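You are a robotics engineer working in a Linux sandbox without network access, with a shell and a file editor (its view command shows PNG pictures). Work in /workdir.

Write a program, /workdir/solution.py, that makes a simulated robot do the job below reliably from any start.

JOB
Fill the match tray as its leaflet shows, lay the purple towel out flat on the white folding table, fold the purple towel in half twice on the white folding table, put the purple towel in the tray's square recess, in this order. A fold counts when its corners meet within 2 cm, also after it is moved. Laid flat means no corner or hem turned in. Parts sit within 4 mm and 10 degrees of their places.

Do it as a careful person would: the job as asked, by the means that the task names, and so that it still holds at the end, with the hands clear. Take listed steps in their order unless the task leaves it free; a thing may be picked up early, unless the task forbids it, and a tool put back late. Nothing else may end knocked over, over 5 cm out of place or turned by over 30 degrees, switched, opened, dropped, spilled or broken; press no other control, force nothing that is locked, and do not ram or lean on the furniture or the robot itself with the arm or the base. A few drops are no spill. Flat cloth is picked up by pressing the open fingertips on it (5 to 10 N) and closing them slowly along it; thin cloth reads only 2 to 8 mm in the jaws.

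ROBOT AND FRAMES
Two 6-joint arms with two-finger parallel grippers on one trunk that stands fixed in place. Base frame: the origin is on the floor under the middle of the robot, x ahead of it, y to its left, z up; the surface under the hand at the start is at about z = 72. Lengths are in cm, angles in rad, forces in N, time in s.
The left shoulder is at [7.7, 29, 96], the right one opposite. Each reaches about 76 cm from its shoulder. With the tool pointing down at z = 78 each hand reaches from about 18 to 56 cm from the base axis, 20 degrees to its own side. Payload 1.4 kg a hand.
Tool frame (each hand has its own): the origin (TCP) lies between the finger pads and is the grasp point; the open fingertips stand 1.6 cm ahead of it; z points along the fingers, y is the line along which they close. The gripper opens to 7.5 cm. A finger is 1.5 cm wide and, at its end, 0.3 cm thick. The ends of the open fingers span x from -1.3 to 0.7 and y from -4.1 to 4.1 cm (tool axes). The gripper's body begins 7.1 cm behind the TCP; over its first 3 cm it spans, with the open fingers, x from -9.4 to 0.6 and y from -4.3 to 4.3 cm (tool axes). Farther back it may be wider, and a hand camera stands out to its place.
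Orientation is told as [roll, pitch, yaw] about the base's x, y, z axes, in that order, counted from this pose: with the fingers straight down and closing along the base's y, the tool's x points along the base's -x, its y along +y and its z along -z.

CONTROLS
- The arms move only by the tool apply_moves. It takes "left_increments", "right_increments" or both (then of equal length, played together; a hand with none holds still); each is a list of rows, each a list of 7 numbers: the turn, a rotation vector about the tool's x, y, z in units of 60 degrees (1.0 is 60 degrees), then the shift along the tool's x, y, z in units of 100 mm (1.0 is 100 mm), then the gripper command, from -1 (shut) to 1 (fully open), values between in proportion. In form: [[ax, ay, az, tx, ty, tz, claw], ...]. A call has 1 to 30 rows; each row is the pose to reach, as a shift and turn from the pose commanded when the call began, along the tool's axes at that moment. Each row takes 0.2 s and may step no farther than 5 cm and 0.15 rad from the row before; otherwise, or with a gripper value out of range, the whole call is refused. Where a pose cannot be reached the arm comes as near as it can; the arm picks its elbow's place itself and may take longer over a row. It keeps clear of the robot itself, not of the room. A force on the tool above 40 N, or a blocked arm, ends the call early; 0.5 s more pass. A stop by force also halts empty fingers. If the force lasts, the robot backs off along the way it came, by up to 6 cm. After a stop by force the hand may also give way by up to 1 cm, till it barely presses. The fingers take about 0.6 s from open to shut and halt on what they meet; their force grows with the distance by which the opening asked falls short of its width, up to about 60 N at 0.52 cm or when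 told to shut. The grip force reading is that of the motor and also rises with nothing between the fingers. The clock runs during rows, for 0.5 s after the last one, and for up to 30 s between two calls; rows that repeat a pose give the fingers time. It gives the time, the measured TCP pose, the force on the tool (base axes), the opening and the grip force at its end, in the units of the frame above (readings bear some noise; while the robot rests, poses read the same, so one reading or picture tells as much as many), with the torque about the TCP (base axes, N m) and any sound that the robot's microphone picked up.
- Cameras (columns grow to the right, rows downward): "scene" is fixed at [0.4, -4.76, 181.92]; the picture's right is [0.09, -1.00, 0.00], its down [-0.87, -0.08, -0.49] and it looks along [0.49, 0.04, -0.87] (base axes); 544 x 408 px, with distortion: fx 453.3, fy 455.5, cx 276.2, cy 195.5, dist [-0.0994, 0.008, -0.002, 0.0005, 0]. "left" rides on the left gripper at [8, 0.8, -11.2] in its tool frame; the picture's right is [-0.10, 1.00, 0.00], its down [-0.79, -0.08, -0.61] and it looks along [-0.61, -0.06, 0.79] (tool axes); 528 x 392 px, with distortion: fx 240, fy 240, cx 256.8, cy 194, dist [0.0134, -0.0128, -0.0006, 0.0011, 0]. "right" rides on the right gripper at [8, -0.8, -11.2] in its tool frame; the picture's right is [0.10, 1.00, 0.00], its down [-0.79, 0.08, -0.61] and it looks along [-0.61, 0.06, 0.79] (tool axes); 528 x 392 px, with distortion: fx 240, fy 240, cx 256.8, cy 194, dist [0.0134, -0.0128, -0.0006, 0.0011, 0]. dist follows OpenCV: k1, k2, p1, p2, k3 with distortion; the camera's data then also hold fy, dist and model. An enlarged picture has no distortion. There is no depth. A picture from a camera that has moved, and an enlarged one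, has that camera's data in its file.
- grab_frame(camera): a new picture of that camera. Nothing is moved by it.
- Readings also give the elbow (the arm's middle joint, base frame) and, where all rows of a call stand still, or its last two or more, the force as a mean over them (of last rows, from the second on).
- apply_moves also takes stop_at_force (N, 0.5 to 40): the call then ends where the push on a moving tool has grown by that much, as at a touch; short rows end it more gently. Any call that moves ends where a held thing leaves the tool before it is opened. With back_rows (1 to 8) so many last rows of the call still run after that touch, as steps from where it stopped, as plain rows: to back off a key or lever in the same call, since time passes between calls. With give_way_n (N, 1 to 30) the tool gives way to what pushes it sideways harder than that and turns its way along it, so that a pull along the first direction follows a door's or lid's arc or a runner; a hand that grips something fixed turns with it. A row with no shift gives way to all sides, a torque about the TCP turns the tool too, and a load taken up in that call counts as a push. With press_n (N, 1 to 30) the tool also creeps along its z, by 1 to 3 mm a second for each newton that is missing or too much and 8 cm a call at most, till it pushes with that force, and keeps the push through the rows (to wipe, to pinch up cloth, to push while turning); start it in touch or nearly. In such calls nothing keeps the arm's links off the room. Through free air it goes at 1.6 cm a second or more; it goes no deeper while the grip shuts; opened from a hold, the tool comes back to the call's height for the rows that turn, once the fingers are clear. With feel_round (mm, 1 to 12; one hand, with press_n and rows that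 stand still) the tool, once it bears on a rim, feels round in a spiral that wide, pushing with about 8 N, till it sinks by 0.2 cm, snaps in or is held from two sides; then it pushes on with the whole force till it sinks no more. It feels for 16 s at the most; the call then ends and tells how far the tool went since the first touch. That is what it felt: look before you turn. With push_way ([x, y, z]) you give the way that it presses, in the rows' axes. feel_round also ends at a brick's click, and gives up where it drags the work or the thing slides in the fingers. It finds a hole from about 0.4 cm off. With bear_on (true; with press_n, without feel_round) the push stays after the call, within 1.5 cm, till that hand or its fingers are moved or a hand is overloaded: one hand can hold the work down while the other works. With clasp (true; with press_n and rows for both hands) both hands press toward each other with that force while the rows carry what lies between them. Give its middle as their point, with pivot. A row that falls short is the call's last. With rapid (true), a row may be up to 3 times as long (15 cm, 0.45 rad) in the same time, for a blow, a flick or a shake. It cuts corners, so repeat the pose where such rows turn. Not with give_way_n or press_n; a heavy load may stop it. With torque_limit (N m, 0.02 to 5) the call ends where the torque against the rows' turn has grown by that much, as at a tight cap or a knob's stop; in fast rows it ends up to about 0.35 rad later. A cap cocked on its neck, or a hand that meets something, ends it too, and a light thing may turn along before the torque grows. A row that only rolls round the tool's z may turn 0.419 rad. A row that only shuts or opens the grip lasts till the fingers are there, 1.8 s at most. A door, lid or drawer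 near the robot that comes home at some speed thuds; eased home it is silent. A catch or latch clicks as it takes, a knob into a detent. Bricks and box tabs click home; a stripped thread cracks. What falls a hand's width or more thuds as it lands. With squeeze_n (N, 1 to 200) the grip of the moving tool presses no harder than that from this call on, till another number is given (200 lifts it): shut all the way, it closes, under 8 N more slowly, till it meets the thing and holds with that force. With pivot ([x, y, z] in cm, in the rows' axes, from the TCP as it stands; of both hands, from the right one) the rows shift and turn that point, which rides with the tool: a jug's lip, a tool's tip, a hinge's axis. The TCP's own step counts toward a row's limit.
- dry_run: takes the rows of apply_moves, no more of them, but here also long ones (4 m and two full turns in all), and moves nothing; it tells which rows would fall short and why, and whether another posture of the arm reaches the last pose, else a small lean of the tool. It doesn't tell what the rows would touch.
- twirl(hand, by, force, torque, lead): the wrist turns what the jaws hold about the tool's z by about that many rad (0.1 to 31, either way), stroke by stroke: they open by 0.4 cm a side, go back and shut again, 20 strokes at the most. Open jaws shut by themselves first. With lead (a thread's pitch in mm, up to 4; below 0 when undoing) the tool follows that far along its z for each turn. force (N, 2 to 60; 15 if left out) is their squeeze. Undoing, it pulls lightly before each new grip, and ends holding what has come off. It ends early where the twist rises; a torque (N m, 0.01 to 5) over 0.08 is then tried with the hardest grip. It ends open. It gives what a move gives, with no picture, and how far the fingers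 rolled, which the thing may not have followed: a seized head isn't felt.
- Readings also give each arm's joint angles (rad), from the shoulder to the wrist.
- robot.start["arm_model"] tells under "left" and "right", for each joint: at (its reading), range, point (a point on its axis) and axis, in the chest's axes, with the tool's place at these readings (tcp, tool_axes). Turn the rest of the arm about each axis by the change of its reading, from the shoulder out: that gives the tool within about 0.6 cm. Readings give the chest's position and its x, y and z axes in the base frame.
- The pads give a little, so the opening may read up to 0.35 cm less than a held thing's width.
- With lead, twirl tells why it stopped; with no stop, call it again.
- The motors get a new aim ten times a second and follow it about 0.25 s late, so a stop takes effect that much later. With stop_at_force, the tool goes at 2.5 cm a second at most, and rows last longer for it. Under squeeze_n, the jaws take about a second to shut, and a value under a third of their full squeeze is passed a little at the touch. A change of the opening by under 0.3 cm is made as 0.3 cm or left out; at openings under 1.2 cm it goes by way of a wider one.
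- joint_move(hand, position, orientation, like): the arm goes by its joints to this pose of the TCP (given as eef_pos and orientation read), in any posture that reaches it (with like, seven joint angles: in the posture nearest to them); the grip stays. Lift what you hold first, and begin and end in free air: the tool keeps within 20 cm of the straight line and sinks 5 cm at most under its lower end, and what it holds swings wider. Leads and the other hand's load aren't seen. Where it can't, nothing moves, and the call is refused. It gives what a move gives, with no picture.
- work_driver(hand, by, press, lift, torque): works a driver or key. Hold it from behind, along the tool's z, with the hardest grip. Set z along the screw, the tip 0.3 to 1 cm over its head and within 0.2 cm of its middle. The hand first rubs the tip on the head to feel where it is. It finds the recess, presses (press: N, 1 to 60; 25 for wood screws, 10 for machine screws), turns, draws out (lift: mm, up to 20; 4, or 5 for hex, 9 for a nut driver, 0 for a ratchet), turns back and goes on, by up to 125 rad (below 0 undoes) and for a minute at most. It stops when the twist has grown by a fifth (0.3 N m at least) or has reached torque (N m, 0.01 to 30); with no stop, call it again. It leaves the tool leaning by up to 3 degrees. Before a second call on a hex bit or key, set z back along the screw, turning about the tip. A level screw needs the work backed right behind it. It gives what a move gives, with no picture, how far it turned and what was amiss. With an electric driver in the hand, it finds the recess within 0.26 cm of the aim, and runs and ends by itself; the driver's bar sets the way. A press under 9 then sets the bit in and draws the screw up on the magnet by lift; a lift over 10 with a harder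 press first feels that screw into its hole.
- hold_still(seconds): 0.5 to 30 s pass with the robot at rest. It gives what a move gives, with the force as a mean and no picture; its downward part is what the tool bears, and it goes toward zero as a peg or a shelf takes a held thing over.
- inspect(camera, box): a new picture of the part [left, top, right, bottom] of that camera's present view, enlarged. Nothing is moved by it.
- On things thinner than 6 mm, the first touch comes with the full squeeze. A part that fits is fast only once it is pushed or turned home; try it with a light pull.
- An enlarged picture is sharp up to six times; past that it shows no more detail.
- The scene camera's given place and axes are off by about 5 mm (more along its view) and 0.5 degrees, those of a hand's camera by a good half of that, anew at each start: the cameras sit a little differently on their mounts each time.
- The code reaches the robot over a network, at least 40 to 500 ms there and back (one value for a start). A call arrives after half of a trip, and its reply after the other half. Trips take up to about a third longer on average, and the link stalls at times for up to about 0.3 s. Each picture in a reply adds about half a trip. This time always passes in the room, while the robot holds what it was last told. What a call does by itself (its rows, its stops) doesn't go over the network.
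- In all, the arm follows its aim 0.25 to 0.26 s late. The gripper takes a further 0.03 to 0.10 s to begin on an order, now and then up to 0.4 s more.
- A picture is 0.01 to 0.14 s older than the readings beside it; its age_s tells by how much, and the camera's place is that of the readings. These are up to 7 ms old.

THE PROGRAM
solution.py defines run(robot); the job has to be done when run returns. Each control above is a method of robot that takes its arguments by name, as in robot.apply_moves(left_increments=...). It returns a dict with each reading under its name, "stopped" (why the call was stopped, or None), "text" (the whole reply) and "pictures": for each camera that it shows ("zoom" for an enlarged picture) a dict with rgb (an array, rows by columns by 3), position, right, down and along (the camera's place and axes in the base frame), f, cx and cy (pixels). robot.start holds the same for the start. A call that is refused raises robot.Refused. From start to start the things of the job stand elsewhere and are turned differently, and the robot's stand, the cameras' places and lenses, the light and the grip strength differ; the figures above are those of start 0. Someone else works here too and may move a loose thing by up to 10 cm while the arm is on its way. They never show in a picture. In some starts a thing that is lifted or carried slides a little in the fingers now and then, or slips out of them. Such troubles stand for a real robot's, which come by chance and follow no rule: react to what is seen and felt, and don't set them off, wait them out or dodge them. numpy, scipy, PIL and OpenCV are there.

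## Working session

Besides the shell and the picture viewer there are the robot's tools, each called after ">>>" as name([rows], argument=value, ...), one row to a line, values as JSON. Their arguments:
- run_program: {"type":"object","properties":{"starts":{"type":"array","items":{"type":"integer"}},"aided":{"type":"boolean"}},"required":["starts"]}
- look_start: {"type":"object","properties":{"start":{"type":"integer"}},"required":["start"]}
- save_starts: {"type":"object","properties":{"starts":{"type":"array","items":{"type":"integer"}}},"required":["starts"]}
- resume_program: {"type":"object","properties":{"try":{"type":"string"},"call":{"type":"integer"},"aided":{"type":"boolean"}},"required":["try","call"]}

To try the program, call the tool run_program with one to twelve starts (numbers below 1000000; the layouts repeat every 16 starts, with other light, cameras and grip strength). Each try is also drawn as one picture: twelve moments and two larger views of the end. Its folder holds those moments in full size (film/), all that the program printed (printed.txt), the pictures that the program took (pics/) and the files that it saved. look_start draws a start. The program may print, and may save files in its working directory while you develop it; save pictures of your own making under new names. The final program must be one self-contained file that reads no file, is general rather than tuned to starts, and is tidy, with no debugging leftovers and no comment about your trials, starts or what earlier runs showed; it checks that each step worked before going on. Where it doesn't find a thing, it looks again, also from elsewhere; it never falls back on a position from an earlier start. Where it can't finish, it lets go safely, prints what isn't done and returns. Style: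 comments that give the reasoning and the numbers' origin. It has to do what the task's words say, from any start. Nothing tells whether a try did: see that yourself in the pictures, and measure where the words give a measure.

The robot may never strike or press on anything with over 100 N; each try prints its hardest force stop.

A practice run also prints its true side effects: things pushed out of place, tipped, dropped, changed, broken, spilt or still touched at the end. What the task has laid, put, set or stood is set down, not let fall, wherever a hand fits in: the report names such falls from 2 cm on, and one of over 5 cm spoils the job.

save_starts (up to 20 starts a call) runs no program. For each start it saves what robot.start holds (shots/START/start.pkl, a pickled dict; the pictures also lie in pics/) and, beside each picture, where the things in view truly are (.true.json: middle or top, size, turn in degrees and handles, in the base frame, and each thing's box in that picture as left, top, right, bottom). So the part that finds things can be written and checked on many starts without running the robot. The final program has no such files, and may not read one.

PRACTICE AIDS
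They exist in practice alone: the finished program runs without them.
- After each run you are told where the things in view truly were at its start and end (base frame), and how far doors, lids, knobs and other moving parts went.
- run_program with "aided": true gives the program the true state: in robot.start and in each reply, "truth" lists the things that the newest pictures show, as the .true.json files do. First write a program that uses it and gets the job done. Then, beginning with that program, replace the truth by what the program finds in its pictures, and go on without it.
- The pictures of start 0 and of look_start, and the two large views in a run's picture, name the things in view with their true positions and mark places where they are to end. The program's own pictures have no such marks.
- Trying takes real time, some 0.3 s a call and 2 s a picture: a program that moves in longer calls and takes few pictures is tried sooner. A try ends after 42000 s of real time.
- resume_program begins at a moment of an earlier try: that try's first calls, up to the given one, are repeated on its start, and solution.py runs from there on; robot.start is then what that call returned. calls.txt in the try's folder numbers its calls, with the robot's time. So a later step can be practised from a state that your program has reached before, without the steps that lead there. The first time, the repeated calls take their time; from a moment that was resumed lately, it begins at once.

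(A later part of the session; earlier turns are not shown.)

```bash
cd /workdir; for s in 1 28; do echo == $s; sed -n '/find_site/,$p' runs/011_start$s/dev.txt | grep -v ' fit q' | cut -c1-330; done
```

```text
== 1
[ 717.2 1945 p135] find_site [43. 15. 72.] -16.0
[ 717.2 1949 p137] see folds None area 226 seen 1.00 miss 14.40 wavy 3.28 False err False 
      TRUE open 0.35 top 77.4 [[51.2, -2.5, 72.5], [53.2, -11.8, 72.3], [59.5, -9.4, 73.4], [64.9, 8.4, 72.6]] maxH 23.34 max3 23.35
[ 717.2 1950 p137] plan_spread [(2, array([64.78,  8.15])), (1, array([51.67,  5.5 ]))] ['cost', 5.0, 'way', np.float64(-1.0), [('left', (-57, 43), (9, 10)), ('right', (6, 43), (54, 43))]]
[ 735.2 1987 p138] found_by left [64.78  8.15 72.  ] [-0.39  0.11  0.  ] to true [0.51 0.14 0.6 ]
[ 735.2 1988 p139] found_by right [51.67  5.5  72.  ] [-0.08  0.29  0.  ] to true [-0.39 -8.29  0.5 ]
[ 742.6 2046 p139] pinch [('left', (-57, 43), 'gap', 0.46, 'tip', array([63.13,  6.72, 71.68]), 'off', array([ 0.36,  0.2 , -0.62]), 'F', array([2.46, 0.79, 6.68])), ('right', (6, 43), 'gap', 0.38, 'tip', array([52.31,  4.4 , 72.87]), 'off', array([0.47, 0.91, 0.57]), 'F', array([1.76, 2.26, 5.67]))]
[ 744.4 2061 p139] follow 4 [('l', array([62.9 ,  6.8 , 75.63]), 'off', array([-0.24, -0.01, -0.52]), 0.42), ('r', array([52.25,  4.57, 76.47]), 'off', array([-0.12,  0.14,  0.32]), 0.38)]
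[ 748.7 2091 p139] follow 18 [('l', array([64.65, 19.6 , 97.01]), 'off', array([-0.13, -0.15, -0.49]), 0.42), ('r', array([62.14,  9.63, 97.38]), 'off', array([-0.31,  0.24, -0.12]), 0.38)]
[ 748.7 2094 p140]    own [[54.0, 8.1, 90.1], [63.4, 2.3, 72.3], [68.3, 25.6, 75.7], [64.3, 20.1, 96.5]] maxH 23.81 max3 30.05
[ 750.6 2103 p140] follow 3 [('l', array([65.08, 20.06, 97.56]), 'off', array([-0.14, -0.08,  0.06]), 0.42), ('r', array([61.69,  9.32, 98.06]), 'off', array([-0.33,  0.33,  0.56]), 0.38)]
[ 751.9 2112 p140] follow 3 [('l', array([65.4 , 20.22, 97.24]), 'off', array([ 0.  , -0.54, -0.26]), 0.42), ('r', array([61.41,  9.08, 98.89]), 'off', array([-0.43,  0.7 ,  1.39]), 0.38)]
[ 757.9 2157 p140] follow 26 [('l', array([35.31, 28.63, 72.66]), 'off', array([-0.16, -0.23,  0.06]), 0.42), ('r', array([32.53, 17.97, 73.44]), 'off', array([0.36, 0.6 , 0.84]), 0.38)]
[ 757.9 2161 p141]    own [[36.2, 12.6, 72.3], [52.9, 0.9, 72.3], [59.6, 25.6, 72.4], [35.0, 29.2, 72.3]] maxH 33.49 max3 33.49
[ 760.9 2183 p141] spread None
[ 769.0 2205 p143] see folds None area 576 seen 1.00 miss 3.26 wavy 1.82 False err False 
      TRUE open 0.89 top 74.4 [[36.2, 12.7, 72.3], [52.9, 0.9, 72.3], [59.6, 25.6, 72.4], [34.7, 31.1, 72.8]] maxH 35.26 max3 35.26
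[ 769.0 2206 p143] plan_spread [(2, array([52.84,  0.86])), (2, array([59.3 , 25.39]))] ['cost', 1.4, 'way', np.float64(1.0), [('left', (-57, 18), (-61, 18)), ('right', (29, 25), (29, 18))]]
[ 784.7 2243 p144] found_by left [59.3  25.39 72.  ] [-0.26  0.19  0.  ] to true [0.57 0.03 0.4 ]
[ 784.7 2245 p145] found_by right [52.84  0.86 72.  ] [0.34 0.64 0.  ] to true [-0.28 -0.6   0.3 ]
[ 792.7 2298 p145] pinch [('left', (-57, 18), 'gap', 0.23, 'tip', array([57.15, 24.41, 71.7 ]), 'off', array([ 0.06,  0.07, -0.6 ]), 'F', array([1.99, 0.53, 6.48])), ('right', (29, 25), 'gap', 0.3, 'tip', array([52.44,  3.29, 72.42]), 'off', array([ 0.38, -0.22,  0.12]), 'F', array([-1.33, -1.67, 10.28]))]
[ 794.5 2314 p145] follow 4 [('l', array([57.  , 24.41, 75.61]), 'off', array([ 0.05, -0.  , -0.36]), 0.23), ('r', array([52.51,  3.44, 76.42]), 'off', array([0.27, 0.07, 0.45]), 0.3)]
[ 798.8 2370 p145] follow 18 [('l', array([26.79, 30.47, 97.65]), 'off', array([-0.1 ,  0.05,  0.15]), 0.23), ('r', array([21.17, 10.21, 98.1 ]), 'off', array([ 0.  , -0.25,  0.6 ]), 0.3)]
[ 798.8 2376 p146]    own [[19.4, 9.0, 73.8], [20.8, 9.7, 97.4], [26.8, 30.0, 98.0], [28.0, 32.0, 73.6]] maxH 24.56 max3 33.40
[ 800.5 2393 p146] follow 3 [('l', array([27.01, 31.15, 97.36]), 'off', array([-0.1 , -0.02, -0.14]), 0.23), ('r', array([20.95,  9.73, 98.05]), 'off', array([-0.  ,  0.02,  0.55]), 0.3)]
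[ 801.9 2406 p146] follow 3 [('l', array([27.13, 31.6 , 97.25]), 'off', array([-0.15, -0.2 , -0.25]), 0.23), ('r', array([20.87,  9.5 , 98.21]), 'off', array([0.09, 0.42, 0.71]), 0.3)]
[ 803.2 2419 p146] follow 3 [('l', array([27.07, 31.88, 97.26]), 'off', array([-0.4 , -0.55, -0.24]), 0.23), ('r', array([20.91,  9.42, 98.21]), 'off', array([0.31, 0.96, 0.71]), 0.3)]
[ 809.1 2474 p146] follow 26 [('l', array([56.95, 22.72, 72.67]), 'off', array([-0.09, -0.38,  0.07]), 0.23), ('r', array([50.79,  1.32, 72.69]), 'off', array([0.17, 0.63, 0.09]), 0.3)]
[ 809.1 2477 p147]    own [[27.4, 7.1, 73.6], [50.3, 0.8, 72.3], [57.4, 22.7, 73.4], [35.1, 31.3, 72.8]] maxH 34.08 max3 34.08
[ 812.2 2498 p147] spread None
[ 819.3 2527 p149] see folds None area 654 seen 1.00 miss 0.73 wavy 0.10 (array([25.64, 25.73]), array([25.54, 25.54])) err [0.61 0.13 0.45 0.63] 
      TRUE open 1.0 top 73.6 [[27.4, 7.1, 73.6], [51.3, -0.6, 72.3], [59.1, 23.0, 72.9], [35.1, 31.3, 72.8]] maxH 35.78 max3 35.78
[ 833.0 2573 p150] found_by left [59.08 23.12 72.  ] [-0.24 -0.33  0.  ] to true [0.27 0.21 0.9 ]
[ 833.0 2575 p151] found_by right [51.32 -1.21 72.  ] [0.38 1.23 0.  ] to true [-0.39 -0.62  0.3 ]
[ 840.3 2659 p151] pinch [('left', (-253, 2), 'gap', 0.3, 'tip', array([56.73, 21.95, 71.72]), 'off', array([ 0.02,  0.11, -0.58]), 'F', array([3.04, 1.15, 6.74])), ('right', (27, 18), 'gap', 0.42, 'tip', array([50.89,  1.73, 72.39]), 'off', array([ 0.24, -0.35,  0.09]), 'F', array([-0.92, -1.86,  9.66]))]
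[ 842.0 2696 p151] follow 4 [('l', array([56.28, 22.04, 74.15]), 'off', array([ 0.04, -0.06, -0.33]), 0.3), ('r', array([50.45,  2.02, 75.7 ]), 'off', array([0.04, 0.14, 0.62]), 0.42)]
[ 846.5 2764 p151] follow 16 [('l', array([38.62, 27.37, 78.16]), 'off', array([-0.12, -0.12,  0.08]), 0.3), ('r', array([33.33,  7.07, 78.16]), 'off', array([0.09, 0.12, 0.13]), 0.38)]
[ 846.5 2769 p152] found_by left [34.46 30.75 72.  ] [0.68 0.52 0.  ] to true [0.56 0.03 0.8 ]
[ 846.5 2777 p153] found_by right [27.23  8.01 72.  ] [-0.7   0.09  0.  ] to true [ 1.27 -0.81  1.7 ]
[ 849.7 2814 p153] follow 8 [('l', array([37.03, 28.4 , 72.88]), 'off', array([-0.5 , -0.2 , -0.12]), 0.3), ('r', array([30.67,  7.92, 73.46]), 'off', array([-0.  ,  0.32,  0.46]), 0.38)]
[ 849.7 2822 p155]    own [[28.0, 7.1, 73.6], [31.4, 7.2, 73.2], [37.6, 28.6, 74.6], [35.7, 31.2, 72.9]] maxH 25.30 max3 25.31
[ 853.3 2842 p155] fold True
[ 863.0 2866 p157] see folds 1 area 325 seen 1.00 miss 0.67 wavy 0.18 (array([12.85, 12.84]), array([25.76, 25.06])) err [11.06 11.87  0.7   0.5 ] 
      TRUE open 0.52 top 74.9 [[28.1, 7.0, 73.4], [29.5, 6.9, 74.9], [36.0, 30.4, 73.5], [35.7, 31.2, 72.8]] maxH 25.37 max3 25.37
[ 869.4 2878 p158] found_by left [35.1  30.85 72.  ] [0.1  0.23 0.  ] to true [0.5  0.12 0.8 ]
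[ 876.8 2920 p158] pinch [('left', (-18, 10), 'gap', 0.76, 'tip', array([37.16, 27.33, 72.19]), 'off', array([-0.42,  0.31, -0.6 ]), 'F', array([1.08, 1.76, 5.2 ]))]
[ 878.4 2934 p158] follow 4 [('l', array([36.95, 26.74, 74.44]), 'off', array([-0.09, -0.16, -0.18]), 0.72)]
[ 882.3 2969 p158] follow 16 [('l', array([32.58, 11.35, 78.13]), 'off', array([-0.14, -0.23, -0.05]), 0.68)]
[ 882.3 2973 p159] found_by left [27.71  7.16 72.  ] [0.07 0.24 0.  ] to true [ 0.23 -0.    1.4 ]
[ 885.1 3001 p159] follow 8 [('l', array([32.28,  9.81, 73.96]), 'off', array([-0.04, -0.35,  0.16]), 0.68)]
[ 885.1 3004 p160]    own [[28.0, 7.4, 73.4], [29.3, 7.4, 74.8], [30.1, 9.6, 76.6], [30.6, 12.3, 74.9]] maxH 5.55 max3 5.75
[ 888.1 3030 p160] fold True
[ 893.9 3045 p162] see folds 2 area 161 seen 1.00 miss 0.54 wavy 0.15 (array([12.63, 12.65]), array([12.81, 12.88])) err [11.61 16.39 11.56  0.26] 
      TRUE open 0.27 top 76.3 [[27.9, 7.3, 73.1], [28.6, 7.1, 73.8], [29.0, 6.8, 74.3], [28.5, 8.3, 74.7]] maxH 1.58 max3 1.98
[ 902.9 3066 p164] found_by right [27.99  7.06 72.  ] [0.07 0.65 0.  ] to true [-0.16 -0.42  1.1 ]
[ 910.4 3133 p164] pinch [('right', (-18, 10), 'gap', 0.87, 'tip', array([32.85,  9.79, 73.38]), 'off', array([-0.2 , -0.14, -0.3 ]), 'F', array([ 0.1 , -0.52,  7.19]))]
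[ 912.4 3160 p164] follow 5 [('r', array([32.77,  9.43, 77.15]), 'off', array([-0.06,  0.  ,  0.25]), 0.87)]
[ 912.4 3164 p165]    own [[28.9, 7.3, 75.7], [29.6, 7.2, 76.6], [29.6, 8.6, 79.8], [29.6, 10.2, 79.9]] maxH 3.00 max3 5.15
[ 917.9 3233 p165] follow 22 [('r', array([ 30.8 , -26.28,  90.87]), 'off', array([-0.26, -0.  , -0.13]), 0.87)]
[ 917.9 3245 p167]    own [[27.0, -28.9, 90.2], [27.9, -28.9, 91.0], [27.8, -27.7, 94.3], [27.1, -26.2, 94.3]] maxH 2.82 max3 4.91
[ 924.2 3324 p167] follow 24 [('r', array([ 31.12, -37.94,  74.33]), 'off', array([0.01, 0.34, 0.25]), 0.87)]
[ 924.2 3339 p169]    own [[27.7, -40.5, 73.6], [28.7, -40.5, 74.3], [28.5, -39.5, 77.6], [28.0, -37.7, 78.0]] maxH 2.89 max3 5.22
[ 931.6 3399 p170] stowed True END [[-12.1, -6.0, 73.0], [-11.5, -6.4, 74.2], [-11.0, -6.5, 74.8], [-12.3, -5.2, 75.4]] maxH 1.84 max3 2.54 top 76.6
== 28
[  61.4  176 p15] find_site [41. 13. 72.] -8.0
[  79.6  222 p19] see folds None area 190 seen 0.98 miss 181.53 wavy 3.44 False err False 
      TRUE open 0.36 top 77.2 [[47.9, -12.4, 72.4], [52.5, -21.3, 72.5], [57.7, -19.5, 72.3], [57.6, -0.7, 72.8]] maxH 21.22 max3 21.22
[  79.6  224 p19] plan_spread [(2, array([57.54, -1.09])), (1, array([49.08, -4.06]))] None
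[  79.6  225 p19] plan_spread [(2, array([ 60.81, -13.49])), (2, array([57.54, -1.09]))] ['cost', 6.7, 'way', np.float64(1.0), [('left', (-76, 43), (-103, 43)), ('right', (77, 37), (57, 43))]]
[  93.1  260 p20] found_by left [57.54 -1.09 72.  ] [ 0.54 -0.5   0.  ] to true [-0.48  0.88  0.8 ]
[  93.1  261 p21] found_by right [ 60.81 -13.49  72.  ] None to true None
[  93.1  261 p21] pinch RAISED Mishap()
[  93.1  261 p21] spread RAISED Mishap()
[  93.1  261 p21] put_down None
[ 118.6  319 p25] see folds None area 196 seen 0.98 miss 11.07 wavy 3.59 False err False 
      TRUE open 0.36 top 77.2 [[47.9, -12.4, 72.4], [52.5, -21.3, 72.5], [57.7, -19.5, 72.3], [57.6, -0.7, 72.8]] maxH 21.22 max3 21.22
[ 118.6  320 p25] plan_spread [(2, array([57.74, -1.09])), (1, array([49.28, -4.05]))] None
[ 118.6  320 p25] plan_spread [(2, array([ 50.37, -22.44])), (2, array([ 61.14, -13.8 ]))] None
[ 118.6  322 p25] plan_spread [(2, array([47.43, -5.19])), (2, array([ 50.37, -22.44]))] ['cost', 2.4, 'way', np.float64(-1.0), [('left', (78, -15), (27, 10)), ('right', (-21, 10), (-53, -15))]]
[ 134.2  362 p26] found_by left [47.43 -5.19 72.  ] [-1.68 -1.13  0.  ] to true [ 2.15 -6.08  0.4 ]
[ 134.2  364 p27] found_by right [ 50.37 -22.44  72.  ] [ 0.02 -0.53  0.  ] to true [2.1  1.68 0.5 ]
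[ 140.8  421 p27] pinch [('left', (78, -15), 'gap', 0.46, 'tip', array([47.66, -6.41, 72.18]), 'off', array([-0.41,  0.1 , -0.12]), 'F', array([-2.69,  1.7 ,  8.62])), ('right', (-21, 10), 'gap', 0.3, 'tip', array([ 50.99, -21.06,  72.44]), 'off', array([-0.24, -0.24,  0.14]), 'F', array([-2.33, -1.37, 10.06]))]
[ 142.4  438 p27] follow 4 [('l', array([47.77, -6.39, 76.1 ]), 'off', array([ 0.02, -0.11, -0.08]), 0.26), ('r', array([ 51.21, -20.97,  76.27]), 'off', array([ 0.17, -0.09,  0.09]), 0.28)]
[ 146.7  473 p27] follow 18 [('l', array([61.09, 17.44, 97.29]), 'off', array([-0.38,  0.08, -0.21]), 0.22), ('r', array([59.46,  2.88, 97.28]), 'off', array([-0.07, -0.19, -0.22]), 0.26)]
[ 146.7  476 p28]    own [[61.0, 19.6, 85.0], [57.8, -0.2, 94.7], [64.5, 2.9, 78.1], [65.1, 22.7, 87.9]] maxH 24.04 max3 24.98
[ 148.1  487 p28] follow 3 [('l', array([61.59, 18.11, 97.66]), 'off', array([-0.02,  0.  ,  0.16]), 0.22), ('r', array([59.55,  2.36, 97.1 ]), 'off', array([ 0.16,  0.04, -0.4 ]), 0.26)]
[ 149.3  499 p28] follow 3 [('l', array([61.61, 18.68, 97.22]), 'off', array([-0.09, -0.07, -0.28]), 0.22), ('r', array([59.41,  1.65, 96.99]), 'off', array([ 0.11, -0.02, -0.51]), 0.26)]
[ 150.7  508 p28] follow 3 [('l', array([61.74, 19.39, 97.22]), 'off', array([-0.05, -0.  , -0.28]), 0.22), ('r', array([59.25,  1.14, 97.44]), 'off', array([ 0.03,  0.11, -0.06]), 0.26)]
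[ 151.9  519 p28] follow 3 [('l', array([61.82, 20.15, 97.45]), 'off', array([-0.06,  0.11, -0.05]), 0.22), ('r', array([59.15,  0.41, 97.9 ]), 'off', array([0.03, 0.03, 0.4 ]), 0.26)]
[ 153.2  529 p28] follow 3 [('l', array([61.93, 20.68, 97.51]), 'off', array([-0.05, -0.01,  0.01]), 0.22), ('r', array([59.03, -0.31, 97.64]), 'off', array([ 0.  , -0.05,  0.14]), 0.26)]
[ 154.4  537 p28] follow 3 [('l', array([62.  , 21.33, 97.48]), 'off', array([-0.06,  0.  , -0.02]), 0.22), ('r', array([59.01, -0.96, 97.73]), 'off', array([ 0.07, -0.06,  0.23]), 0.26)]
[ 155.9  552 p28] follow 3 [('l', array([62.01, 21.97, 97.19]), 'off', array([-0.15, -0.  , -0.31]), 0.22), ('r', array([58.86, -1.41, 97.45]), 'off', array([ 0.01,  0.14, -0.05]), 0.26)]
[ 157.1  565 p28] follow 3 [('l', array([62.54, 22.47, 98.37]), 'off', array([ 0.3 , -0.14,  0.87]), 0.22), ('r', array([58.84, -2.07, 97.38]), 'off', array([ 0.08,  0.11, -0.12]), 0.26)]
[ 158.3  575 p28] follow 3 [('l', array([62.28, 22.88, 97.03]), 'off', array([-0.06, -0.38, -0.47]), 0.22), ('r', array([58.82, -2.52, 97.99]), 'off', array([0.15, 0.31, 0.49]), 0.26)]
[ 159.6  585 p28] follow 3 [('l', array([62.44, 23.15, 97.97]), 'off', array([ 0.01, -0.76,  0.47]), 0.22), ('r', array([58.61, -2.98, 98.04]), 'off', array([0.03, 0.5 , 0.54]), 0.26)]
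[ 165.4  645 p28] follow 26 [('l', array([32.1 , 27.25, 72.87]), 'off', array([ 0.45, -0.35,  0.27]), 0.22), ('r', array([29.18,  2.86, 74.1 ]), 'off', array([1.22, 1.4 , 1.5 ]), 0.26)]
[ 165.4  648 p29]    own [[38.1, 23.1, 72.3], [29.1, 0.8, 72.5], [46.5, 6.5, 72.6], [42.7, 30.8, 72.6]] maxH 32.94 max3 32.94
[ 168.3  672 p29] spread None
[ 174.2  692 p31] see folds None area 399 seen 1.00 miss 0.82 wavy 1.45 False err False 
      TRUE open 0.63 top 74.3 [[38.1, 23.0, 72.3], [29.2, 0.7, 72.6], [46.5, 6.5, 72.6], [42.7, 30.9, 72.6]] maxH 33.08 max3 33.08
[ 174.2  694 p31] plan_spread [(2, array([46.38,  6.29])), (2, array([42.62, 30.49]))] ['cost', 0.8, 'way', np.float64(1.0), [('left', (-38, 10), (-53, 10)), ('right', (55, 18), (37, 25))]]
[ 189.6  735 p32] found_by left [42.62 30.49 72.  ] [-0.06  0.23  0.  ] to true [0.14 0.18 0.6 ]
[ 189.6  737 p33] found_by right [46.38  6.29 72.  ] [0.22 1.34 0.  ] to true [-0.09 -1.13  0.6 ]
[ 196.3  780 p33] pinch [('left', (-38, 10), 'gap', 0.43, 'tip', array([41.19, 29.26, 72.06]), 'off', array([ 0.05,  0.37, -0.24]), 'F', array([2.05, 1.27, 7.34])), ('right', (55, 18), 'gap', 0.0, 'tip', array([45.21,  8.8 , 72.67]), 'off', array([ 0.5 , -0.17,  0.37]), 'F', array([ 1.26, -0.08,  9.1 ]))]
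[ 198.0  796 p33] follow RAISED Mishap()
[ 198.0  796 p33] spread RAISED Mishap()
[ 202.9  811 p33] put_down None
[ 210.0  831 p35] see folds None area 405 seen 1.00 miss 0.54 wavy 0.59 False err False 
      TRUE open 0.63 top 74.2 [[38.1, 23.0, 72.3], [29.2, 0.7, 72.5], [46.8, 6.5, 72.7], [42.4, 31.1, 72.3]] maxH 33.14 max3 33.14
[ 210.0  832 p35] plan_spread [(2, array([46.75,  6.31])), (2, array([42.38, 30.74]))] ['cost', 0.8, 'way', np.float64(1.0), [('left', (-36, 10), (-53, 10)), ('right', (58, 18), (37, 18))]]
[ 225.1  866 p36] found_by left [42.38 30.74 72.  ] [0.05 0.19 0.  ] to true [-0.03  0.17  0.3 ]
[ 225.1  869 p37] found_by right [46.75  6.31 72.  ] [-0.06  1.11  0.  ] to true [ 0.11 -0.91  0.7 ]
[ 231.7  907 p37] pinch [('left', (-36, 10), 'gap', 0.43, 'tip', array([41.27, 29.3 , 72.1 ]), 'off', array([ 0.2 ,  0.25, -0.2 ]), 'F', array([1.8 , 1.33, 6.23])), ('right', (58, 18), 'gap', 0.29, 'tip', array([45.16,  8.5 , 72.63]), 'off', array([ 0.43, -0.13,  0.33]), 'F', array([2.31, 1.16, 8.7 ]))]
[ 233.4  923 p37] follow 4 [('l', array([41.17, 29.09, 76.09]), 'off', array([ 0.01, -0.16, -0.13]), 0.42), ('r', array([45.13,  8.55, 76.17]), 'off', array([ 0.13,  0.04, -0.06]), 0.28)]
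[ 237.6  960 p37] follow 18 [('l', array([23.03, 25.58, 97.6 ]), 'off', array([ 0.16, -0.23,  0.1 ]), 0.4), ('r', array([20.12,  5.65, 97.6 ]), 'off', array([ 0.08, -0.04,  0.1 ]), 0.28)]
[ 237.6  962 p38]    own [[22.6, 28.8, 74.7], [21.1, 3.8, 72.6], [19.7, 5.2, 97.7], [22.8, 26.0, 97.7]] maxH 25.04 max3 33.55
[ 239.1  972 p38] follow 3 [('l', array([23.03, 26.24, 97.5 ]), 'off', array([ 0.07, -0.13, -0.  ]), 0.4), ('r', array([19.99,  5.15, 97.62]), 'off', array([0.03, 0.02, 0.12]), 0.28)]
[ 240.3  982 p38] follow 3 [('l', array([23.04, 26.85, 97.55]), 'off', array([-0.  , -0.16,  0.05]), 0.4), ('r', array([19.94,  4.74, 97.56]), 'off', array([0.07, 0.25, 0.06]), 0.28)]
[ 241.5  992 p38] follow 3 [('l', array([23.13, 27.23, 97.41]), 'off', array([-0.01, -0.42, -0.09]), 0.41), ('r', array([19.88,  4.55, 97.69]), 'off', array([0.09, 0.71, 0.19]), 0.26)]
[ 247.4 1049 p38] follow 26 [('l', array([53.79, 22.54, 72.7 ]), 'off', array([ 0.04, -0.24,  0.1 ]), 0.4), ('r', array([50.75,  0.41, 72.83]), 'off', array([0.19, 0.33, 0.23]), 0.26)]
[ 247.4 1053 p39]    own [[31.0, 28.1, 73.7], [25.9, 2.9, 72.3], [50.2, -0.1, 73.2], [53.7, 22.9, 72.8]] maxH 34.25 max3 34.25
[ 250.2 1073 p39] spread None
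[ 257.1 1091 p41] see folds None area 657 seen 1.00 miss 0.51 wavy 0.07 (array([25.69, 25.72]), array([25.64, 25.65])) err [0.73 0.31 0.55 0.19] 
      TRUE open 1.0 top 73.7 [[31.0, 28.1, 73.7], [25.9, 2.9, 72.3], [51.2, -0.9, 73.2], [55.5, 23.7, 72.3]] maxH 36.18 max3 36.18
[ 271.4 1126 p42] found_by left [55.79 23.59 72.  ] [-0.21 -0.19  0.  ] to true [-0.09  0.3   0.3 ]
[ 271.4 1127 p43] found_by right [51.21 -1.63 72.  ] [-0.02  1.08  0.  ] to true [ 0.01 -0.35  1.2 ]
[ 278.0 1168 p43] pinch [('left', (-55, 10), 'gap', 0.41, 'tip', array([53.98, 22.15, 72.05]), 'off', array([ 0.28,  0.08, -0.25]), 'F', array([ 2.58, -0.23,  7.03])), ('right', (35, 18), 'gap', 0.3, 'tip', array([50.14,  1.17, 72.43]), 'off', array([ 0.28, -0.17,  0.13]), 'F', array([ 0.94, -0.13, 11.3 ]))]
[ 279.7 1183 p43] follow 4 [('l', array([53.41, 21.99, 74.57]), 'off', array([-0.06, -0.23, -0.29]), 0.4), ('r', array([49.61,  1.1 , 74.47]), 'off', array([-0.04, -0.13, -0.65]), 0.29)]
[ 284.1 1218 p43] follow 16 [('l', array([34.94, 24.98, 78.24]), 'off', array([-0.08, -0.15,  0.02]), 0.34), ('r', array([32.  ,  3.8 , 77.83]), 'off', array([ 0.06,  0.17, -0.19]), 0.28)]
[ 284.1 1220 p44] found_by left [30.26 27.75 72.  ] [0.3  0.31 0.  ] to true [ 0.53 -0.06  1.7 ]
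[ 284.1 1224 p45] found_by right [25.84  3.79 72.  ] [-0.2  -0.28  0.  ] to true [ 0.56 -0.72  0.3 ]
[ 286.8 1251 p45] follow 8 [('l', array([33.09, 25.65, 72.96]), 'off', array([-0.23, -0.12, -0.04]), 0.34), ('r', array([30.04,  4.14, 73.47]), 'off', array([0.22, 0.53, 0.47]), 0.28)]
[ 286.8 1257 p47]    own [[31.5, 28.0, 73.6], [26.3, 2.8, 72.3], [30.6, 3.3, 74.0], [33.4, 25.7, 73.2]] maxH 25.73 max3 25.76
[ 294.3 1324 p47] fold True
[ 304.2 1349 p49] see folds 1 area 337 seen 1.00 miss 0.64 wavy 0.21 (array([12.7 , 13.62]), array([25.74, 25.78])) err [11.23 11.02  0.68  0.56] 
      TRUE open 0.53 top 74.4 [[31.4, 27.9, 73.7], [26.9, 2.7, 72.3], [29.0, 2.2, 73.3], [32.3, 26.4, 74.4]] maxH 25.81 max3 25.81
[ 309.6 1366 p50] found_by left [30.75 27.68 72.  ] [ 0.44 -0.08  0.  ] to true [0.2 0.3 1.7]
[ 316.3 1412 p50] pinch [('left', (-9, 10), 'gap', 0.73, 'tip', array([33.77, 24.36, 72.36]), 'off', array([-0.4 ,  0.41, -0.43]), 'F', array([1.77, 1.77, 4.45]))]
[ 317.8 1426 p50] follow 4 [('l', array([33.9 , 23.85, 74.83]), 'off', array([ 0.2 , -0.05, -0.07]), 0.66)]
[ 321.6 1467 p50] follow 16 [('l', array([31.35,  7.16, 78.4 ]), 'off', array([-0.  , -0.2 , -0.02]), 0.64)]
[ 321.6 1470 p51] found_by left [27.02  2.16 72.  ] [-0.54  1.68  0.  ] to true [ 0.12 -0.14  0.3 ]
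[ 324.1 1495 p51] follow 8 [('l', array([30.51,  6.93, 73.95]), 'off', array([-0.05, -0.32,  0.15]), 0.64)]
[ 324.1 1497 p52]    own [[28.1, 9.4, 75.6], [26.6, 3.7, 72.3], [28.5, 3.3, 73.2], [28.3, 5.1, 76.0]] maxH 6.11 max3 6.75
[ 326.8 1524 p52] fold True
[ 332.9 1542 p54] see folds 2 area 170 seen 1.00 miss 1.04 wavy 0.20 (array([13.03, 14.16]), array([12.19, 13.11])) err [11.38 16.21 11.29  0.92] 
      TRUE open 0.28 top 75.4 [[25.8, 5.3, 73.6], [26.6, 3.7, 72.3], [28.5, 3.2, 73.1], [26.9, 4.2, 72.8]] maxH 3.42 max3 3.46
[ 339.1 1562 p56] Traceback (most recent call last):
  File "solution.py", line 2326, in run
    try: towel.work()
         ~~~~~~~~~~^^
  File "solution.py", line 2192, in work
    self.stow(figure)
    ~~~~~~~~~^^^^^^^^
  File "solution.py", line 2135, in stow
    raise Trouble('the recess is out of reach')
<run_path>.Trouble: the recess is out of reach
```

```bash
cd /workdir; cat > tmp/sm.py <<'EOF'
import sys,re
run=sys.argv[1]
for s in sys.argv[2:]:
    print('==',s)
    L=open(f'runs/{run}_start{s}/dev.txt').read().split('\n')
    on=False
    for i,l in enumerate(L):
        if 'find_site' in l: on=True
        if not on: continue
        l=l.replace('array(','').replace('np.float64','').replace('  ',' ').replace('  ',' ')
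        if ' see ' in l: print(l[:120], '| T', L[i+1].split('open')[1].split('top')[0])
        elif 'plan_spread' in l and 'cost' in l: print('   ',l.split('plan_spread')[1][:150].replace("'",''))
        elif ' pinch [' in l: print('      gaps',re.findall(r"'gap', ([\d.]+)",l))
        elif 'RAISED' in l or 'STOP' in l or 'find_site' in l or 'stowed' in l: print('   ',l[:200])
        elif 'found_by' in l and 'None' in l: print('   ',l[:100])
EOF
python tmp/sm.py 011 20 21 0 | cut -c1-170
```

```text
== 20
    [ 55.7 155 p15] find_site [44. 20. 72.] -24.0
[ 55.7 159 p17] see folds None area 259 seen 1.00 miss 18.68 wavy 2.77 False err False  | T  0.41 
     [(2, [64.13, 8.99])), (2, [50.34, -0.9 ]))] [cost, 3.7, way, (-0.9), [(left, (-6, 37), (11, 2)), (right, (80, 43), (-239, 25))]]
    [ 71.4 196 p19] found_by right [50.34 -0.9 72. ] None to true None
    [ 71.4 196 p19] pinch RAISED Mishap()
    [ 71.4 196 p19] spread RAISED Mishap()
[ 78.8 217 p21] see folds None area 259 seen 1.00 miss 18.86 wavy 2.77 False err False  | T  0.41 
     [(2, [ 62.65, -12.12])), (2, [50.36, -0.9 ]))] [cost, 5.6, way, (-0.9), [(left, (-81, 43), (-109, 25)), (right, (18, 31), (-59, -15))]]
    [ 94.3 254 p23] found_by right [ 62.65 -12.12 72. ] None to true None
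    [ 94.3 254 p23] pinch RAISED Mishap()
    [ 94.3 254 p23] spread RAISED Mishap()
[ 102.1 275 p25] see folds None area 259 seen 1.00 miss 23.06 wavy 2.89 False err False  | T  0.41 
     [(2, [64.07, 9. ])), (2, [50.33, -0.96]))] [cost, 3.7, way, (-0.9), [(left, (-6, 37), (11, 2)), (right, (80, 43), (-239, 25))]]
    [ 118.3 310 p27] found_by right [50.33 -0.96 72. ] None to true None
    [ 118.3 310 p27] pinch RAISED Mishap()
    [ 118.3 310 p27] spread RAISED Mishap()
[ 125.8 326 p29] see folds None area 259 seen 1.00 miss 22.82 wavy 2.88 False err False  | T  0.41 
     [(2, [ 62.62, -12.11])), (2, [50.35, -0.87]))] [cost, 5.6, way, (-0.9), [(left, (-81, 43), (-109, 25)), (right, (18, 31), (-59, -15))]]
      gaps ['0.39', '0.28']
[ 184.8 706 p35] see folds None area 349 seen 1.00 miss 3.70 wavy 0.38 False err False  | T  0.56 
     [(2, [50.36, 17.36])), (1, [46.68, 36.79]))] [cost, 3.7, way, (0.9), [(left, (-249, -7), (36, 18)), (right, (65, 43), (31, 25))]]
      gaps ['0.41', '0.23']
[ 228.2 965 p41] see folds None area 647 seen 1.00 miss 0.36 wavy 0.12 ([25.29, 25.59]), [25.17, 25.82])) err [0.16 0.49 | T  1.0 
      gaps ['0.32', '0.28']
    [ 261.7 1149 p47] PLAY STOP fell short [('left', [46.46, 34.84, 80.62]), [43.92, 32.71, 77.87])), ('right', [39.66, 11.68, 79.85]), [34.69, 15.58, 77.46]))]
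[ 269.1 1167 p49] see folds 1 area 327 seen 1.00 miss 0.39 wavy 0.14 ([12.58, 12.96]), [25.84, 25.48])) err [1.35 3.59 0 | T  0.52 
      gaps ['0.44']
[ 297.4 1332 p54] see folds 2 area 162 seen 1.00 miss 0.51 wavy 0.11 ([12.74, 13. ]), [12.87, 12.48])) err [ 2.41 13.1 1 | T  0.26 
      gaps ['0.44']
    [ 331.8 1607 p62] stowed False END [[-4.8, -6.1, 72.7], [-3.7, 18.6, 72.8], [-5.1, 20.6, 74.7], [-12.4, -3.8, 72.9]] maxH 26.70 max3 26.78 top 76.7
[ 351.4 1658 p66] see folds 2 area 186 seen 0.97 miss 15.78 wavy 2.37 False err False  | T  0.37 
     [(2, [ 27.56, -32.25])), (1, [ 31.61, -19.58]))] [cost, 4.1, way, (-0.9), [(left, (-74, 25), (-84, 43)), (right, (-63, 2), (-39, 2))]]
      gaps ['0.41', '0.28']
[ 389.3 1957 p72] see folds None area 450 seen 1.00 miss 2.82 wavy 2.84 False err False  | T  0.7 
     [(2, [50.94, 4.77])), (1, [36.71, 9.08]))] [cost, 3.9, way, (-0.9), [(left, (-25, 37), (-104, 37)), (right, (30, 25), (-39, 2))]]
      gaps ['0.39', '0.3']
[ 437.9 2216 p78] see folds None area 518 seen 1.00 miss 0.72 wavy 0.12 ([25.82, 25.62]), [24.91, 16.48])) err [0.08 0.6 | T  0.81 
     [(2, [27.87, 14.41])), (2, [50.95, 4.11]))] [cost, 2.7, way, (-0.9), [(left, (79, 10), (-9, 10)), (right, (24, 25), (-49, 10))]]
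      gaps ['0.32', '0.25']
[ 485.4 2524 p84] see folds None area 654 seen 1.00 miss 0.41 wavy 0.06 ([25.39, 25.87]), [25.68, 25.47])) err [0.31 0.4 | T  1.0 
      gaps ['0.3', '0.28']
[ 525.2 2851 p92] see folds 1 area 352 seen 1.00 miss 0.50 wavy 0.07 ([13.92, 13.76]), [25.71, 25.42])) err [11.4 11.42  | T  0.56 
      gaps ['0.76']
[ 552.1 3017 p97] see folds 2 area 175 seen 1.00 miss 0.97 wavy 0.44 False err False  | T  0.29 
     [(2, [33.51, 25.69]))] [cost, 0.6, way, (0.9), [(left, (16, 10), (-69, 31))]]
      gaps ['0.39']
[ 610.4 3331 p102] see folds None area 234 seen 1.00 miss 8.37 wavy 2.69 False err False  | T  0.38 
     [(2, [56.71, 34.98])), (2, [34.27, 28.87]))] [cost, 3.1, way, (-0.9), [(left, (-21, 10), (21, 10)), (right, (69, 43), (81, 10))]]
    [ 628.9 3380 p102] PLAY STOP fell short [('right', [42.18, 23.77, 86.9 ]), [34.83, 28.94, 79.07]))]
    [ 628.9 3380 p102] pinch RAISED Mishap()
    [ 628.9 3380 p102] spread RAISED Mishap()
[ 637.1 3405 p104] see folds None area 234 seen 1.00 miss 21.54 wavy 2.90 False err False  | T  0.38 
     [(2, [56.79, 34.97])), (2, [34.27, 28.88]))] [cost, 3.1, way, (-0.9), [(left, (-22, 10), (21, 10)), (right, (69, 43), (81, 10))]]
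    [ 656.6 3454 p104] PLAY STOP fell short [('right', [42.22, 23.58, 87.08]), [34.83, 28.94, 79.07]))]
    [ 656.6 3454 p104] pinch RAISED Mishap()
    [ 656.6 3454 p104] spread RAISED Mishap()
== 21
    [ 70.1 185 p15] find_site [41. 15. 72.] -8.0
[ 70.1 191 p17] see folds None area 221 seen 1.00 miss 14.76 wavy 3.09 False err False  | T  0.36 
     [(2, [ 58.58, -14.72])), (2, [61.41, 0.27]))] [cost, 6.1, way, (1.0), [(left, (-22, 37), (-53, 43)), (right, (61, 43), (87, 43))]]
      gaps ['0.45', '0.39']
[ 128.1 523 p23] see folds None area 489 seen 1.00 miss 3.25 wavy 0.84 False err False  | T  0.76 
     [(2, [28.29, 8.09])), (2, [53.14, 5.91]))] [cost, 1.8, way, (-1.0), [(left, (-50, 10), (-113, 10)), (right, (44, 31), (-53, 10))]]
      gaps ['0.34', '0.28']
[ 184.0 821 p29] see folds None area 655 seen 1.00 miss 0.40 wavy 0.07 ([25.64, 25.61]), [25.68, 25.54])) err [0.37 0.37 | T  1.0 
      gaps ['0.25', '0.28']
[ 236.6 1142 p37] see folds 1 area 342 seen 1.00 miss 0.77 wavy 0.17 ([13.31, 13.97]), [25.37, 25.04])) err [10.92 11.46 | T  0.54 
      gaps ['0.76']
[ 268.3 1355 p42] see folds 2 area 182 seen 1.00 miss 1.27 wavy 0.39 False err False  | T  0.3 
     [(2, [25.64, 7.03])), (2, [40.24, 2.2 ]))] [cost, 4.1, way, (-1.0), [(left, (-68, 43), (-103, 37)), (right, (24, 10), (-43, 2))]]
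      gaps ['0.03', '0.42']
    [ 308.7 1512 p44] follow RAISED Mishap()
    [ 308.7 1512 p44] spread RAISED Mishap()
[ 341.7 1635 p48] see folds None area 171 seen 0.98 miss 181.05 wavy 3.45 False err False  | T  0.3 
     [(2, [29.4 , 16.81]))] [cost, 0.1, way, (1.0), [(left, (27, 10), (-53, 10))]]
      gaps ['0.36']
[ 400.0 1960 p53] see folds None area 318 seen 1.00 miss 2.14 wavy 0.81 False err False  | T  0.49 
     [(2, [28.08, 30.16])), (1, [43.14, 33.24]))] [cost, 5.4, way, (-1.0), [(left, (-115, -15), (-38, 10)), (right, (58, 43), (-213, 10))]]
    [ 420.9 2004 p53] PLAY STOP fell short [('right', [47.02, 15.34, 88.1 ]), [29.04, 29.06, 78.58]))]
    [ 420.9 2004 p53] pinch RAISED Mishap()
    [ 420.9 2004 p53] spread RAISED Mishap()
    [ 422.0 2007 p53] PLAY STOP fell short [('left', [43.91, 32.79, 80.02]), [33.97, 49.6 , 90.78])), ('right', [47.94, 14.44, 88.2 ]), [ 46.1 , -43.88, 96.35]))]
[ 452.0 2085 p57] see folds None area 279 seen 1.00 miss 2.14 wavy 0.79 False err False  | T  0.49 
     [(2, [31.25, 18.09])), (1, [50.55, 22.49]))] [cost, 5.1, way, (1.0), [(left, (18, -7), (82, -15)), (right, (-241, 37), (-203, -15))]]
    [ 460.4 2102 p57] PLAY STOP fell short [('right', [30.89, 12.53, 94.73]), [32.48, 19.38, 80.38]))]
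    [ 460.4 2102 p57] pinch RAISED Mishap()
    [ 460.4 2102 p57] spread RAISED Mishap()
    [ 462.7 2107 p57] PLAY STOP fell short [('left', [49.77, 23.31, 78.95]), [50.34, 23.08, 85.56]))]
[ 470.0 2127 p59] see folds None area 318 seen 1.00 miss 2.20 wavy 0.80 False err False  | T  0.49 
     [(2, [28.03, 30.1 ])), (1, [43.07, 33.22]))] [cost, 4.9, way, (-1.0), [(left, (-112, 2), (-38, 10)), (right, (57, 43), (-213, 10))]]
    [ 493.2 2183 p59] PLAY STOP fell short [('right', [42.65, 20.65, 87.63]), [29. , 29. , 78.59]))]
    [ 493.2 2183 p59] pinch RAISED Mishap()
    [ 493.2 2183 p59] spread RAISED Mishap()
    [ 494.3 2186 p59] PLAY STOP fell short [('left', [43.9 , 32.61, 80.03]), [34.17, 48.61, 90.74])), ('right', [43.53, 19.54, 87.16]), [ 52.66, -34.76, 95.57]))]
[ 524.5 2271 p63] see folds None area 292 seen 0.96 miss 414.53 wavy 3.50 False err False  | T  0.49 
     [(2, [31.32, 18.16])), (2, [28.44, 30.25]))] [cost, 4.9, way, (-1.0), [(left, (59, -15), (37, -15)), (right, (-231, 43), (-253, 43))]]
    [ 540.9 2328 p65] found_by right [31.32 18.16 72. ] None to true None
    [ 540.9 2328 p65] pinch RAISED Mishap()
    [ 540.9 2328 p65] spread RAISED Mishap()
[ 554.9 2374 p67] see folds None area 318 seen 1.00 miss 2.17 wavy 0.80 False err False  | T  0.49 
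     [(2, [31.36, 16.67])), (1, [49.7 , 20.89]))] [cost, 4.1, way, (1.0), [(left, (21, -7), (82, -15)), (right, (-59, -15), (7, 25))]]
      gaps ['0.5', '0.45']
    [ 592.3 2745 p71] PLAY STOP fell short [('left', [47.73, 22.4 , 91.88]), [48.01, 22.16, 96.89])), ('right', [30.52, 15.57, 89.51]), [31.05, 15.29, 94.65]))]
[ 599.1 2773 p73] see folds None area 232 seen 1.00 miss 17.09 wavy 2.14 False err False  | T  0.37 
     [(2, [28.82, 18.12])), (1, [44.13, 22.41]))] [cost, 3.0, way, (-1.0), [(left, (61, 10), (-248, -15)), (right, (54, 18), (-233, 10))]]
    [ 615.9 2815 p73] PLAY STOP fell short [('right', [40.67, 9.59, 87.78]), [30.06, 17.56, 78.99]))]
    [ 615.9 2815 p73] pinch RAISED Mishap()
    [ 615.9 2815 p73] spread RAISED Mishap()
[ 623.2 2834 p75] see folds None area 232 seen 1.00 miss 16.91 wavy 2.13 False err False  | T  0.37 
     [(2, [31.04, 9.24])), (1, [46.5 , 14.63]))] [cost, 5.0, way, (1.0), [(left, (29, -15), (12, 10)), (right, (-206, 10), (-203, -15))]]
    [ 645.0 2880 p75] PLAY STOP fell short [('right', [32.63, 9.56, 85.23]), [31.14, 10.41, 79.1 ]))]
    [ 645.0 2880 p75] pinch RAISED Mishap()
    [ 645.0 2880 p75] spread RAISED Mishap()
    [ 646.4 2883 p75] PLAY STOP fell short [('left', [47.6 , 16.83, 85.84]), [28.83, 53.56, 96.69])), ('right', [34.56, 7.64, 85.05]), [ 46.21, -21.69, 92.3 ]))]
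[ 675.5 2959 p79] see folds None area 187 seen 1.00 miss 91.01 wavy 2.37 False err False  | T  0.37 
     [(2, [29.11, 14.38])), (2, [47.79, 27.51]))] [cost, 0.7, way, (-1.0), [(left, (11, 10), (27, 10)), (right, (70, 18), (-233, 10))]]
    [ 685.9 2986 p81] found_by right [29.11 14.38 72. ] None to true None
    [ 685.9 2986 p81] pinch RAISED Mishap()
    [ 685.9 2986 p81] spread RAISED Mishap()
[ 695.2 3006 p83] see folds None area 232 seen 1.00 miss 17.61 wavy 2.15 False err False  | T  0.37 
     [(2, [31.06, 9.25])), (1, [46.51, 14.64]))] [cost, 5.0, way, (1.0), [(left, (28, -15), (12, 10)), (right, (-205, 10), (-203, -15))]]
    [ 715.7 3050 p83] PLAY STOP fell short [('right', [33.12, 9.12, 85.54]), [31.15, 10.41, 79.1 ]))]
    [ 715.7 3050 p83] pinch RAISED Mishap()
    [ 715.7 3050 p83] spread RAISED Mishap()
    [ 719.7 3058 p83] PLAY STOP fell short [('left', [45.89, 15.87, 85.38]), [22.69, 55.12, 97. ])), ('right', [33.29, 9.11, 85.6 ]), [ 46.24, -22.05, 92.49]))]
    [ 721.9 3066 p85] PLAY STOP fell short [('right', [33.28, 9.1 , 85.58]), [ 46.27, -22.13, 92.51]))]
    [ 724.0 3073 p85] PLAY STOP fell short [('left', [45.76, 15.86, 85.28]), [42.21, 21.55, 98.97]))]
    [ 725.7 3080 p86] PLAY STOP fell short [('left', [45.73, 16. , 85.24]), [15.59, 55.8 , 97.3 ]))]
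    [ 732.4 3101 p86] PLAY STOP fell short [('right', [33.81, 10.08, 91.6 ]), [39.85, 9.84, 96.12]))]
[ 732.4 3104 p87] see folds None area 216 seen 0.99 miss 81.05 wavy 2.84 False err False  | T  0.37 
     [(2, [50.73, 30.37])), (2, [29.55, 18.58]))] [cost, 0.6, way, (-1.0), [(left, (15, 10), (37, 10)), (right, (65, 25), (-233, 10))]]
    [ 738.9 3120 p87] PLAY STOP fell short [('left', [49.6 , 19.62, 86.29]), [51.91, 29.9 , 79.59]))]
    [ 738.9 3120 p87] pinch RAISED Mishap()
    [ 738.9 3120 p87] spread RAISED Mishap()
    [ 743.5 3130 p87] PLAY STOP fell short [('left', [23.7 , 67.17, 97.86]), [15.43, 55.34, 97.28])), ('right', [ 37.49, -45.24, 96.33]), [ 39.01, -43.77, 97.18]))]
== 0
    [ 756.1 2031 p133] find_site [45. 34. 72.] -40.0
[ 756.1 2036 p135] see folds None area 218 seen 1.00 miss 10.25 wavy 3.63 False err False  | T  0.36 
     [(2, [62.79, -9.15])), (2, [62.7 , 9.27]))] [cost, 4.5, way, (0.8), [(left, (-27, 37), (-65, 25)), (right, (12, 31), (35, 43))]]
      gaps ['0.38', '0.29']
    [ 805.7 2402 p139] PLAY STOP fell short [('left', [59.08, 27.41, 81.43]), [59.1 , 29.28, 81.97])), ('right', [52.74, 12.43, 80.57]), [50.07, 17.51, 82.91]))]
[ 814.3 2431 p141] see folds None area 651 seen 1.00 miss 0.42 wavy 0.14 ([25.5 , 25.72]), [25.35, 25.5 ])) err [0.31 0. | T  1.0 
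     [(2, [51.74, 13.3 ])), (2, [65.27, 34.05]))] [cost, 5.6, way, (0.8), [(left, (-47, 37), (-55, 31)), (right, (17, 37), (5, 43))]]
    [ 836.6 2499 p143] found_by right [51.74 13.3 72. ] None to true None
    [ 836.6 2499 p143] pinch RAISED Mishap()
    [ 836.6 2499 p143] spread RAISED Mishap()
[ 848.7 2529 p145] see folds None area 651 seen 1.00 miss 0.43 wavy 0.14 ([25.5 , 25.72]), [25.35, 25.51])) err [0.31 0. | T  1.0 
     [(2, [44.55, 48.46])), (2, [30.28, 27.14]))] [cost, 2.5, way, (-0.8), [(left, (4, 10), (5, 10)), (right, (-257, 43), (85, 43))]]
      gaps ['0.23', '0.11']
    [ 876.7 2733 p147] follow RAISED Mishap()
    [ 876.7 2733 p147] spread RAISED Mishap()
[ 893.2 2811 p149] see folds None area 657 seen 1.00 miss 0.36 wavy 0.05 ([25.73, 25.71]), [25.71, 25.45])) err [0.09 0. | T  1.0 
     [(2, [44.36, 49.03])), (2, [29.75, 28.16]))] [cost, 2.5, way, (-0.8), [(left, (6, 10), (5, 10)), (right, (-259, 43), (85, 43))]]
    [ 910.9 2871 p151] found_by right [29.75 28.16 72. ] None to true None
    [ 910.9 2871 p151] pinch RAISED Mishap()
    [ 910.9 2871 p151] spread RAISED Mishap()
[ 923.1 2899 p153] see folds None area 657 seen 1.00 miss 0.36 wavy 0.05 ([25.73, 25.71]), [25.71, 25.45])) err [0.08 0. | T  1.0 
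     [(2, [50.65, 13.71])), (2, [64.94, 34.45]))] [cost, 6.2, way, (0.8), [(left, (-47, 37), (-55, 37)), (right, (24, 37), (5, 43))]]
    [ 941.5 2943 p155] found_by right [50.65 13.71 72. ] None to true None
    [ 941.5 2943 p155] pinch RAISED Mishap()
    [ 941.5 2943 p155] spread RAISED Mishap()
[ 951.3 2964 p157] see folds None area 657 seen 1.00 miss 0.35 wavy 0.05 ([25.73, 25.71]), [25.71, 25.45])) err [0.09 0. | T  1.0 
     [(2, [44.37, 49.03])), (2, [29.76, 28.18]))] [cost, 2.5, way, (-0.8), [(left, (5, 10), (5, 10)), (right, (-259, 43), (85, 43))]]
      gaps ['0.29', '0.29']
[1011.7 3293 p163] see folds None area 653 seen 1.00 miss 0.50 wavy 0.09 ([25.47, 25.64]), [25.73, 25.47])) err [0.12 0. | T  1.0 
     [(2, [49.6 , 16.15])), (2, [64.11, 36.89]))] [cost, 6.5, way, (0.8), [(left, (-47, 37), (-55, 37)), (right, (33, 37), (45, 37))]]
      gaps ['0.34', '0.32']
    [1041.2 3520 p165] follow RAISED Mishap()
    [1041.2 3520 p165] spread RAISED Mishap()
[1055.9 3636 p167] see folds None area 651 seen 1.00 miss 0.36 wavy 0.07 ([25.73, 25.42]), [25.51, 25.5 ])) err [0.06 0. | T  1.0 
     [(2, [49.97, 15.46])), (2, [64.21, 36.12]))] [cost, 6.4, way, (0.8), [(left, (-51, 37), (-55, 37)), (right, (25, 37), (5, 43))]]
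      gaps ['0.32', '0.27']
    [1101.7 3962 p171] PLAY STOP fell short [('left', [64.72, 27.71, 76.08]), [63.77, 28.72, 82.23])), ('right', [57.72, 6.98, 83.02]), [54.38, 9.3 , 85.87]))]
[1129.6 4039 p175] see folds None area 527 seen 0.96 miss 5.37 wavy 5.59 False err False  | T  0.94 
     [(2, [57.21, 8.77])), (2, [66.67, 27.84]))] [cost, 5.5, way, (0.8), [(left, (-52, 43), (-65, 31)), (right, (11, 43), (25, 43))]]
      gaps ['0.34', '0.29']
    [1169.0 4354 p179] PLAY STOP fell short [('left', [61.63, 29.57, 75.57]), [62.12, 29.23, 83.09])), ('right', [50.85, 8.09, 79.93]), [49. , 12.63, 84.79]))]
[1196.6 4462 p183] see folds None area 577 seen 0.96 miss 80.73 wavy 4.86 False err False  | T  0.99 
     [(2, [43.73, 43.51])), (2, [29.77, 23.92]))] [cost, 2.4, way, (-0.8), [(left, (6, 10), (5, 10)), (right, (-258, 31), (75, 43))]]
      gaps ['0.23', '0.11']
    [1216.4 4702 p185] follow RAISED Mishap()
    [1216.4 4702 p185] spread RAISED Mishap()
[1250.2 4928 p189] see folds None area 580 seen 0.96 miss 102.11 wavy 4.81 False err False  | T  1.0 
     [(2, [29.5 , 24.53])), (1, [42.08, 43.1 ]))] [cost, 2.5, way, (-0.8), [(left, (52, 2), (50, 10)), (right, (-255, 37), (85, 43))]]
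      gaps ['0.43', '0.26']
[1305.1 5461 p195] see folds None area 653 seen 1.00 miss 0.51 wavy 0.06 ([25.51, 25.58]), [25.73, 25.42])) err [0.11 0. | T  1.0 
      gaps ['0.32', '0.29']
    [1338.2 5693 p198] found_by left [42.35 50.95 72. ] None to true None
    [1347.2 5852 p201] PLAY STOP fell short [('left', [50.13, 44.96, 80.42]), [46.21, 42.6 , 77.93])), ('right', [41.61, 23.54, 78.84]), [34.97, 28.24, 76.98]))]
[1357.5 5915 p203] see folds 1 area 366 seen 1.00 miss 1.72 wavy 0.68 False err False  | T  0.59 
     [(2, [42.23, 20.6 ])), (2, [52.99, 43.62]))] [cost, 4.5, way, (0.8), [(left, (-72, 10), (-55, 37)), (right, (24, 43), (45, 31))]]
      gaps ['0.39', '0.38']
    [1419.0 6597 p207] PLAY STOP fell short [('left', [15.11, 54.55, 97.38]), [15.15, 53.56, 97.29])), ('right', [ 14.87, -55.03, 99.22]), [ 14.79, -55.66, 97.34]))]
[1439.6 6654 p211] see folds None area 326 seen 1.00 miss 2.94 wavy 1.21 False err False  | T  0.58 
     [(2, [37.47, 25.57])), (1, [52.51, 41.4 ]))] [cost, 2.5, way, (-0.8), [(left, (45, 10), (50, 10)), (right, (-270, 43), (85, 43))]]
    [1451.6 6680 p213] found_by right [37.47 25.57 72. ] None to true None
    [1451.6 6680 p213] pinch RAISED Mishap()
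    [1451.6 6680 p213] spread RAISED Mishap()
[1480.7 6741 p217] see folds None area 327 seen 1.00 miss 2.81 wavy 1.20 False err False  | T  0.58 
     [(2, [37.47, 25.55])), (1, [52.5 , 41.39]))] [cost, 2.5, way, (-0.8), [(left, (45, 10), (50, 10)), (right, (89, 43), (85, 43))]]
      gaps ['0.36', '0.13']
    [1502.1 6851 p219] follow RAISED Mishap()
    [1502.1 6851 p219] spread RAISED Mishap()
[1535.3 7031 p223] see folds None area 332 seen 1.00 miss 3.13 wavy 1.24 False err False  | T  0.57 
     [(2, [61.56, 35.5 ])), (1, [48.57, 17.34]))] [cost, 4.8, way, (0.8), [(left, (-238, -7), (-235, -15)), (right, (58, 37), (50, 37))]]
      gaps ['0.49', '0.63']
```

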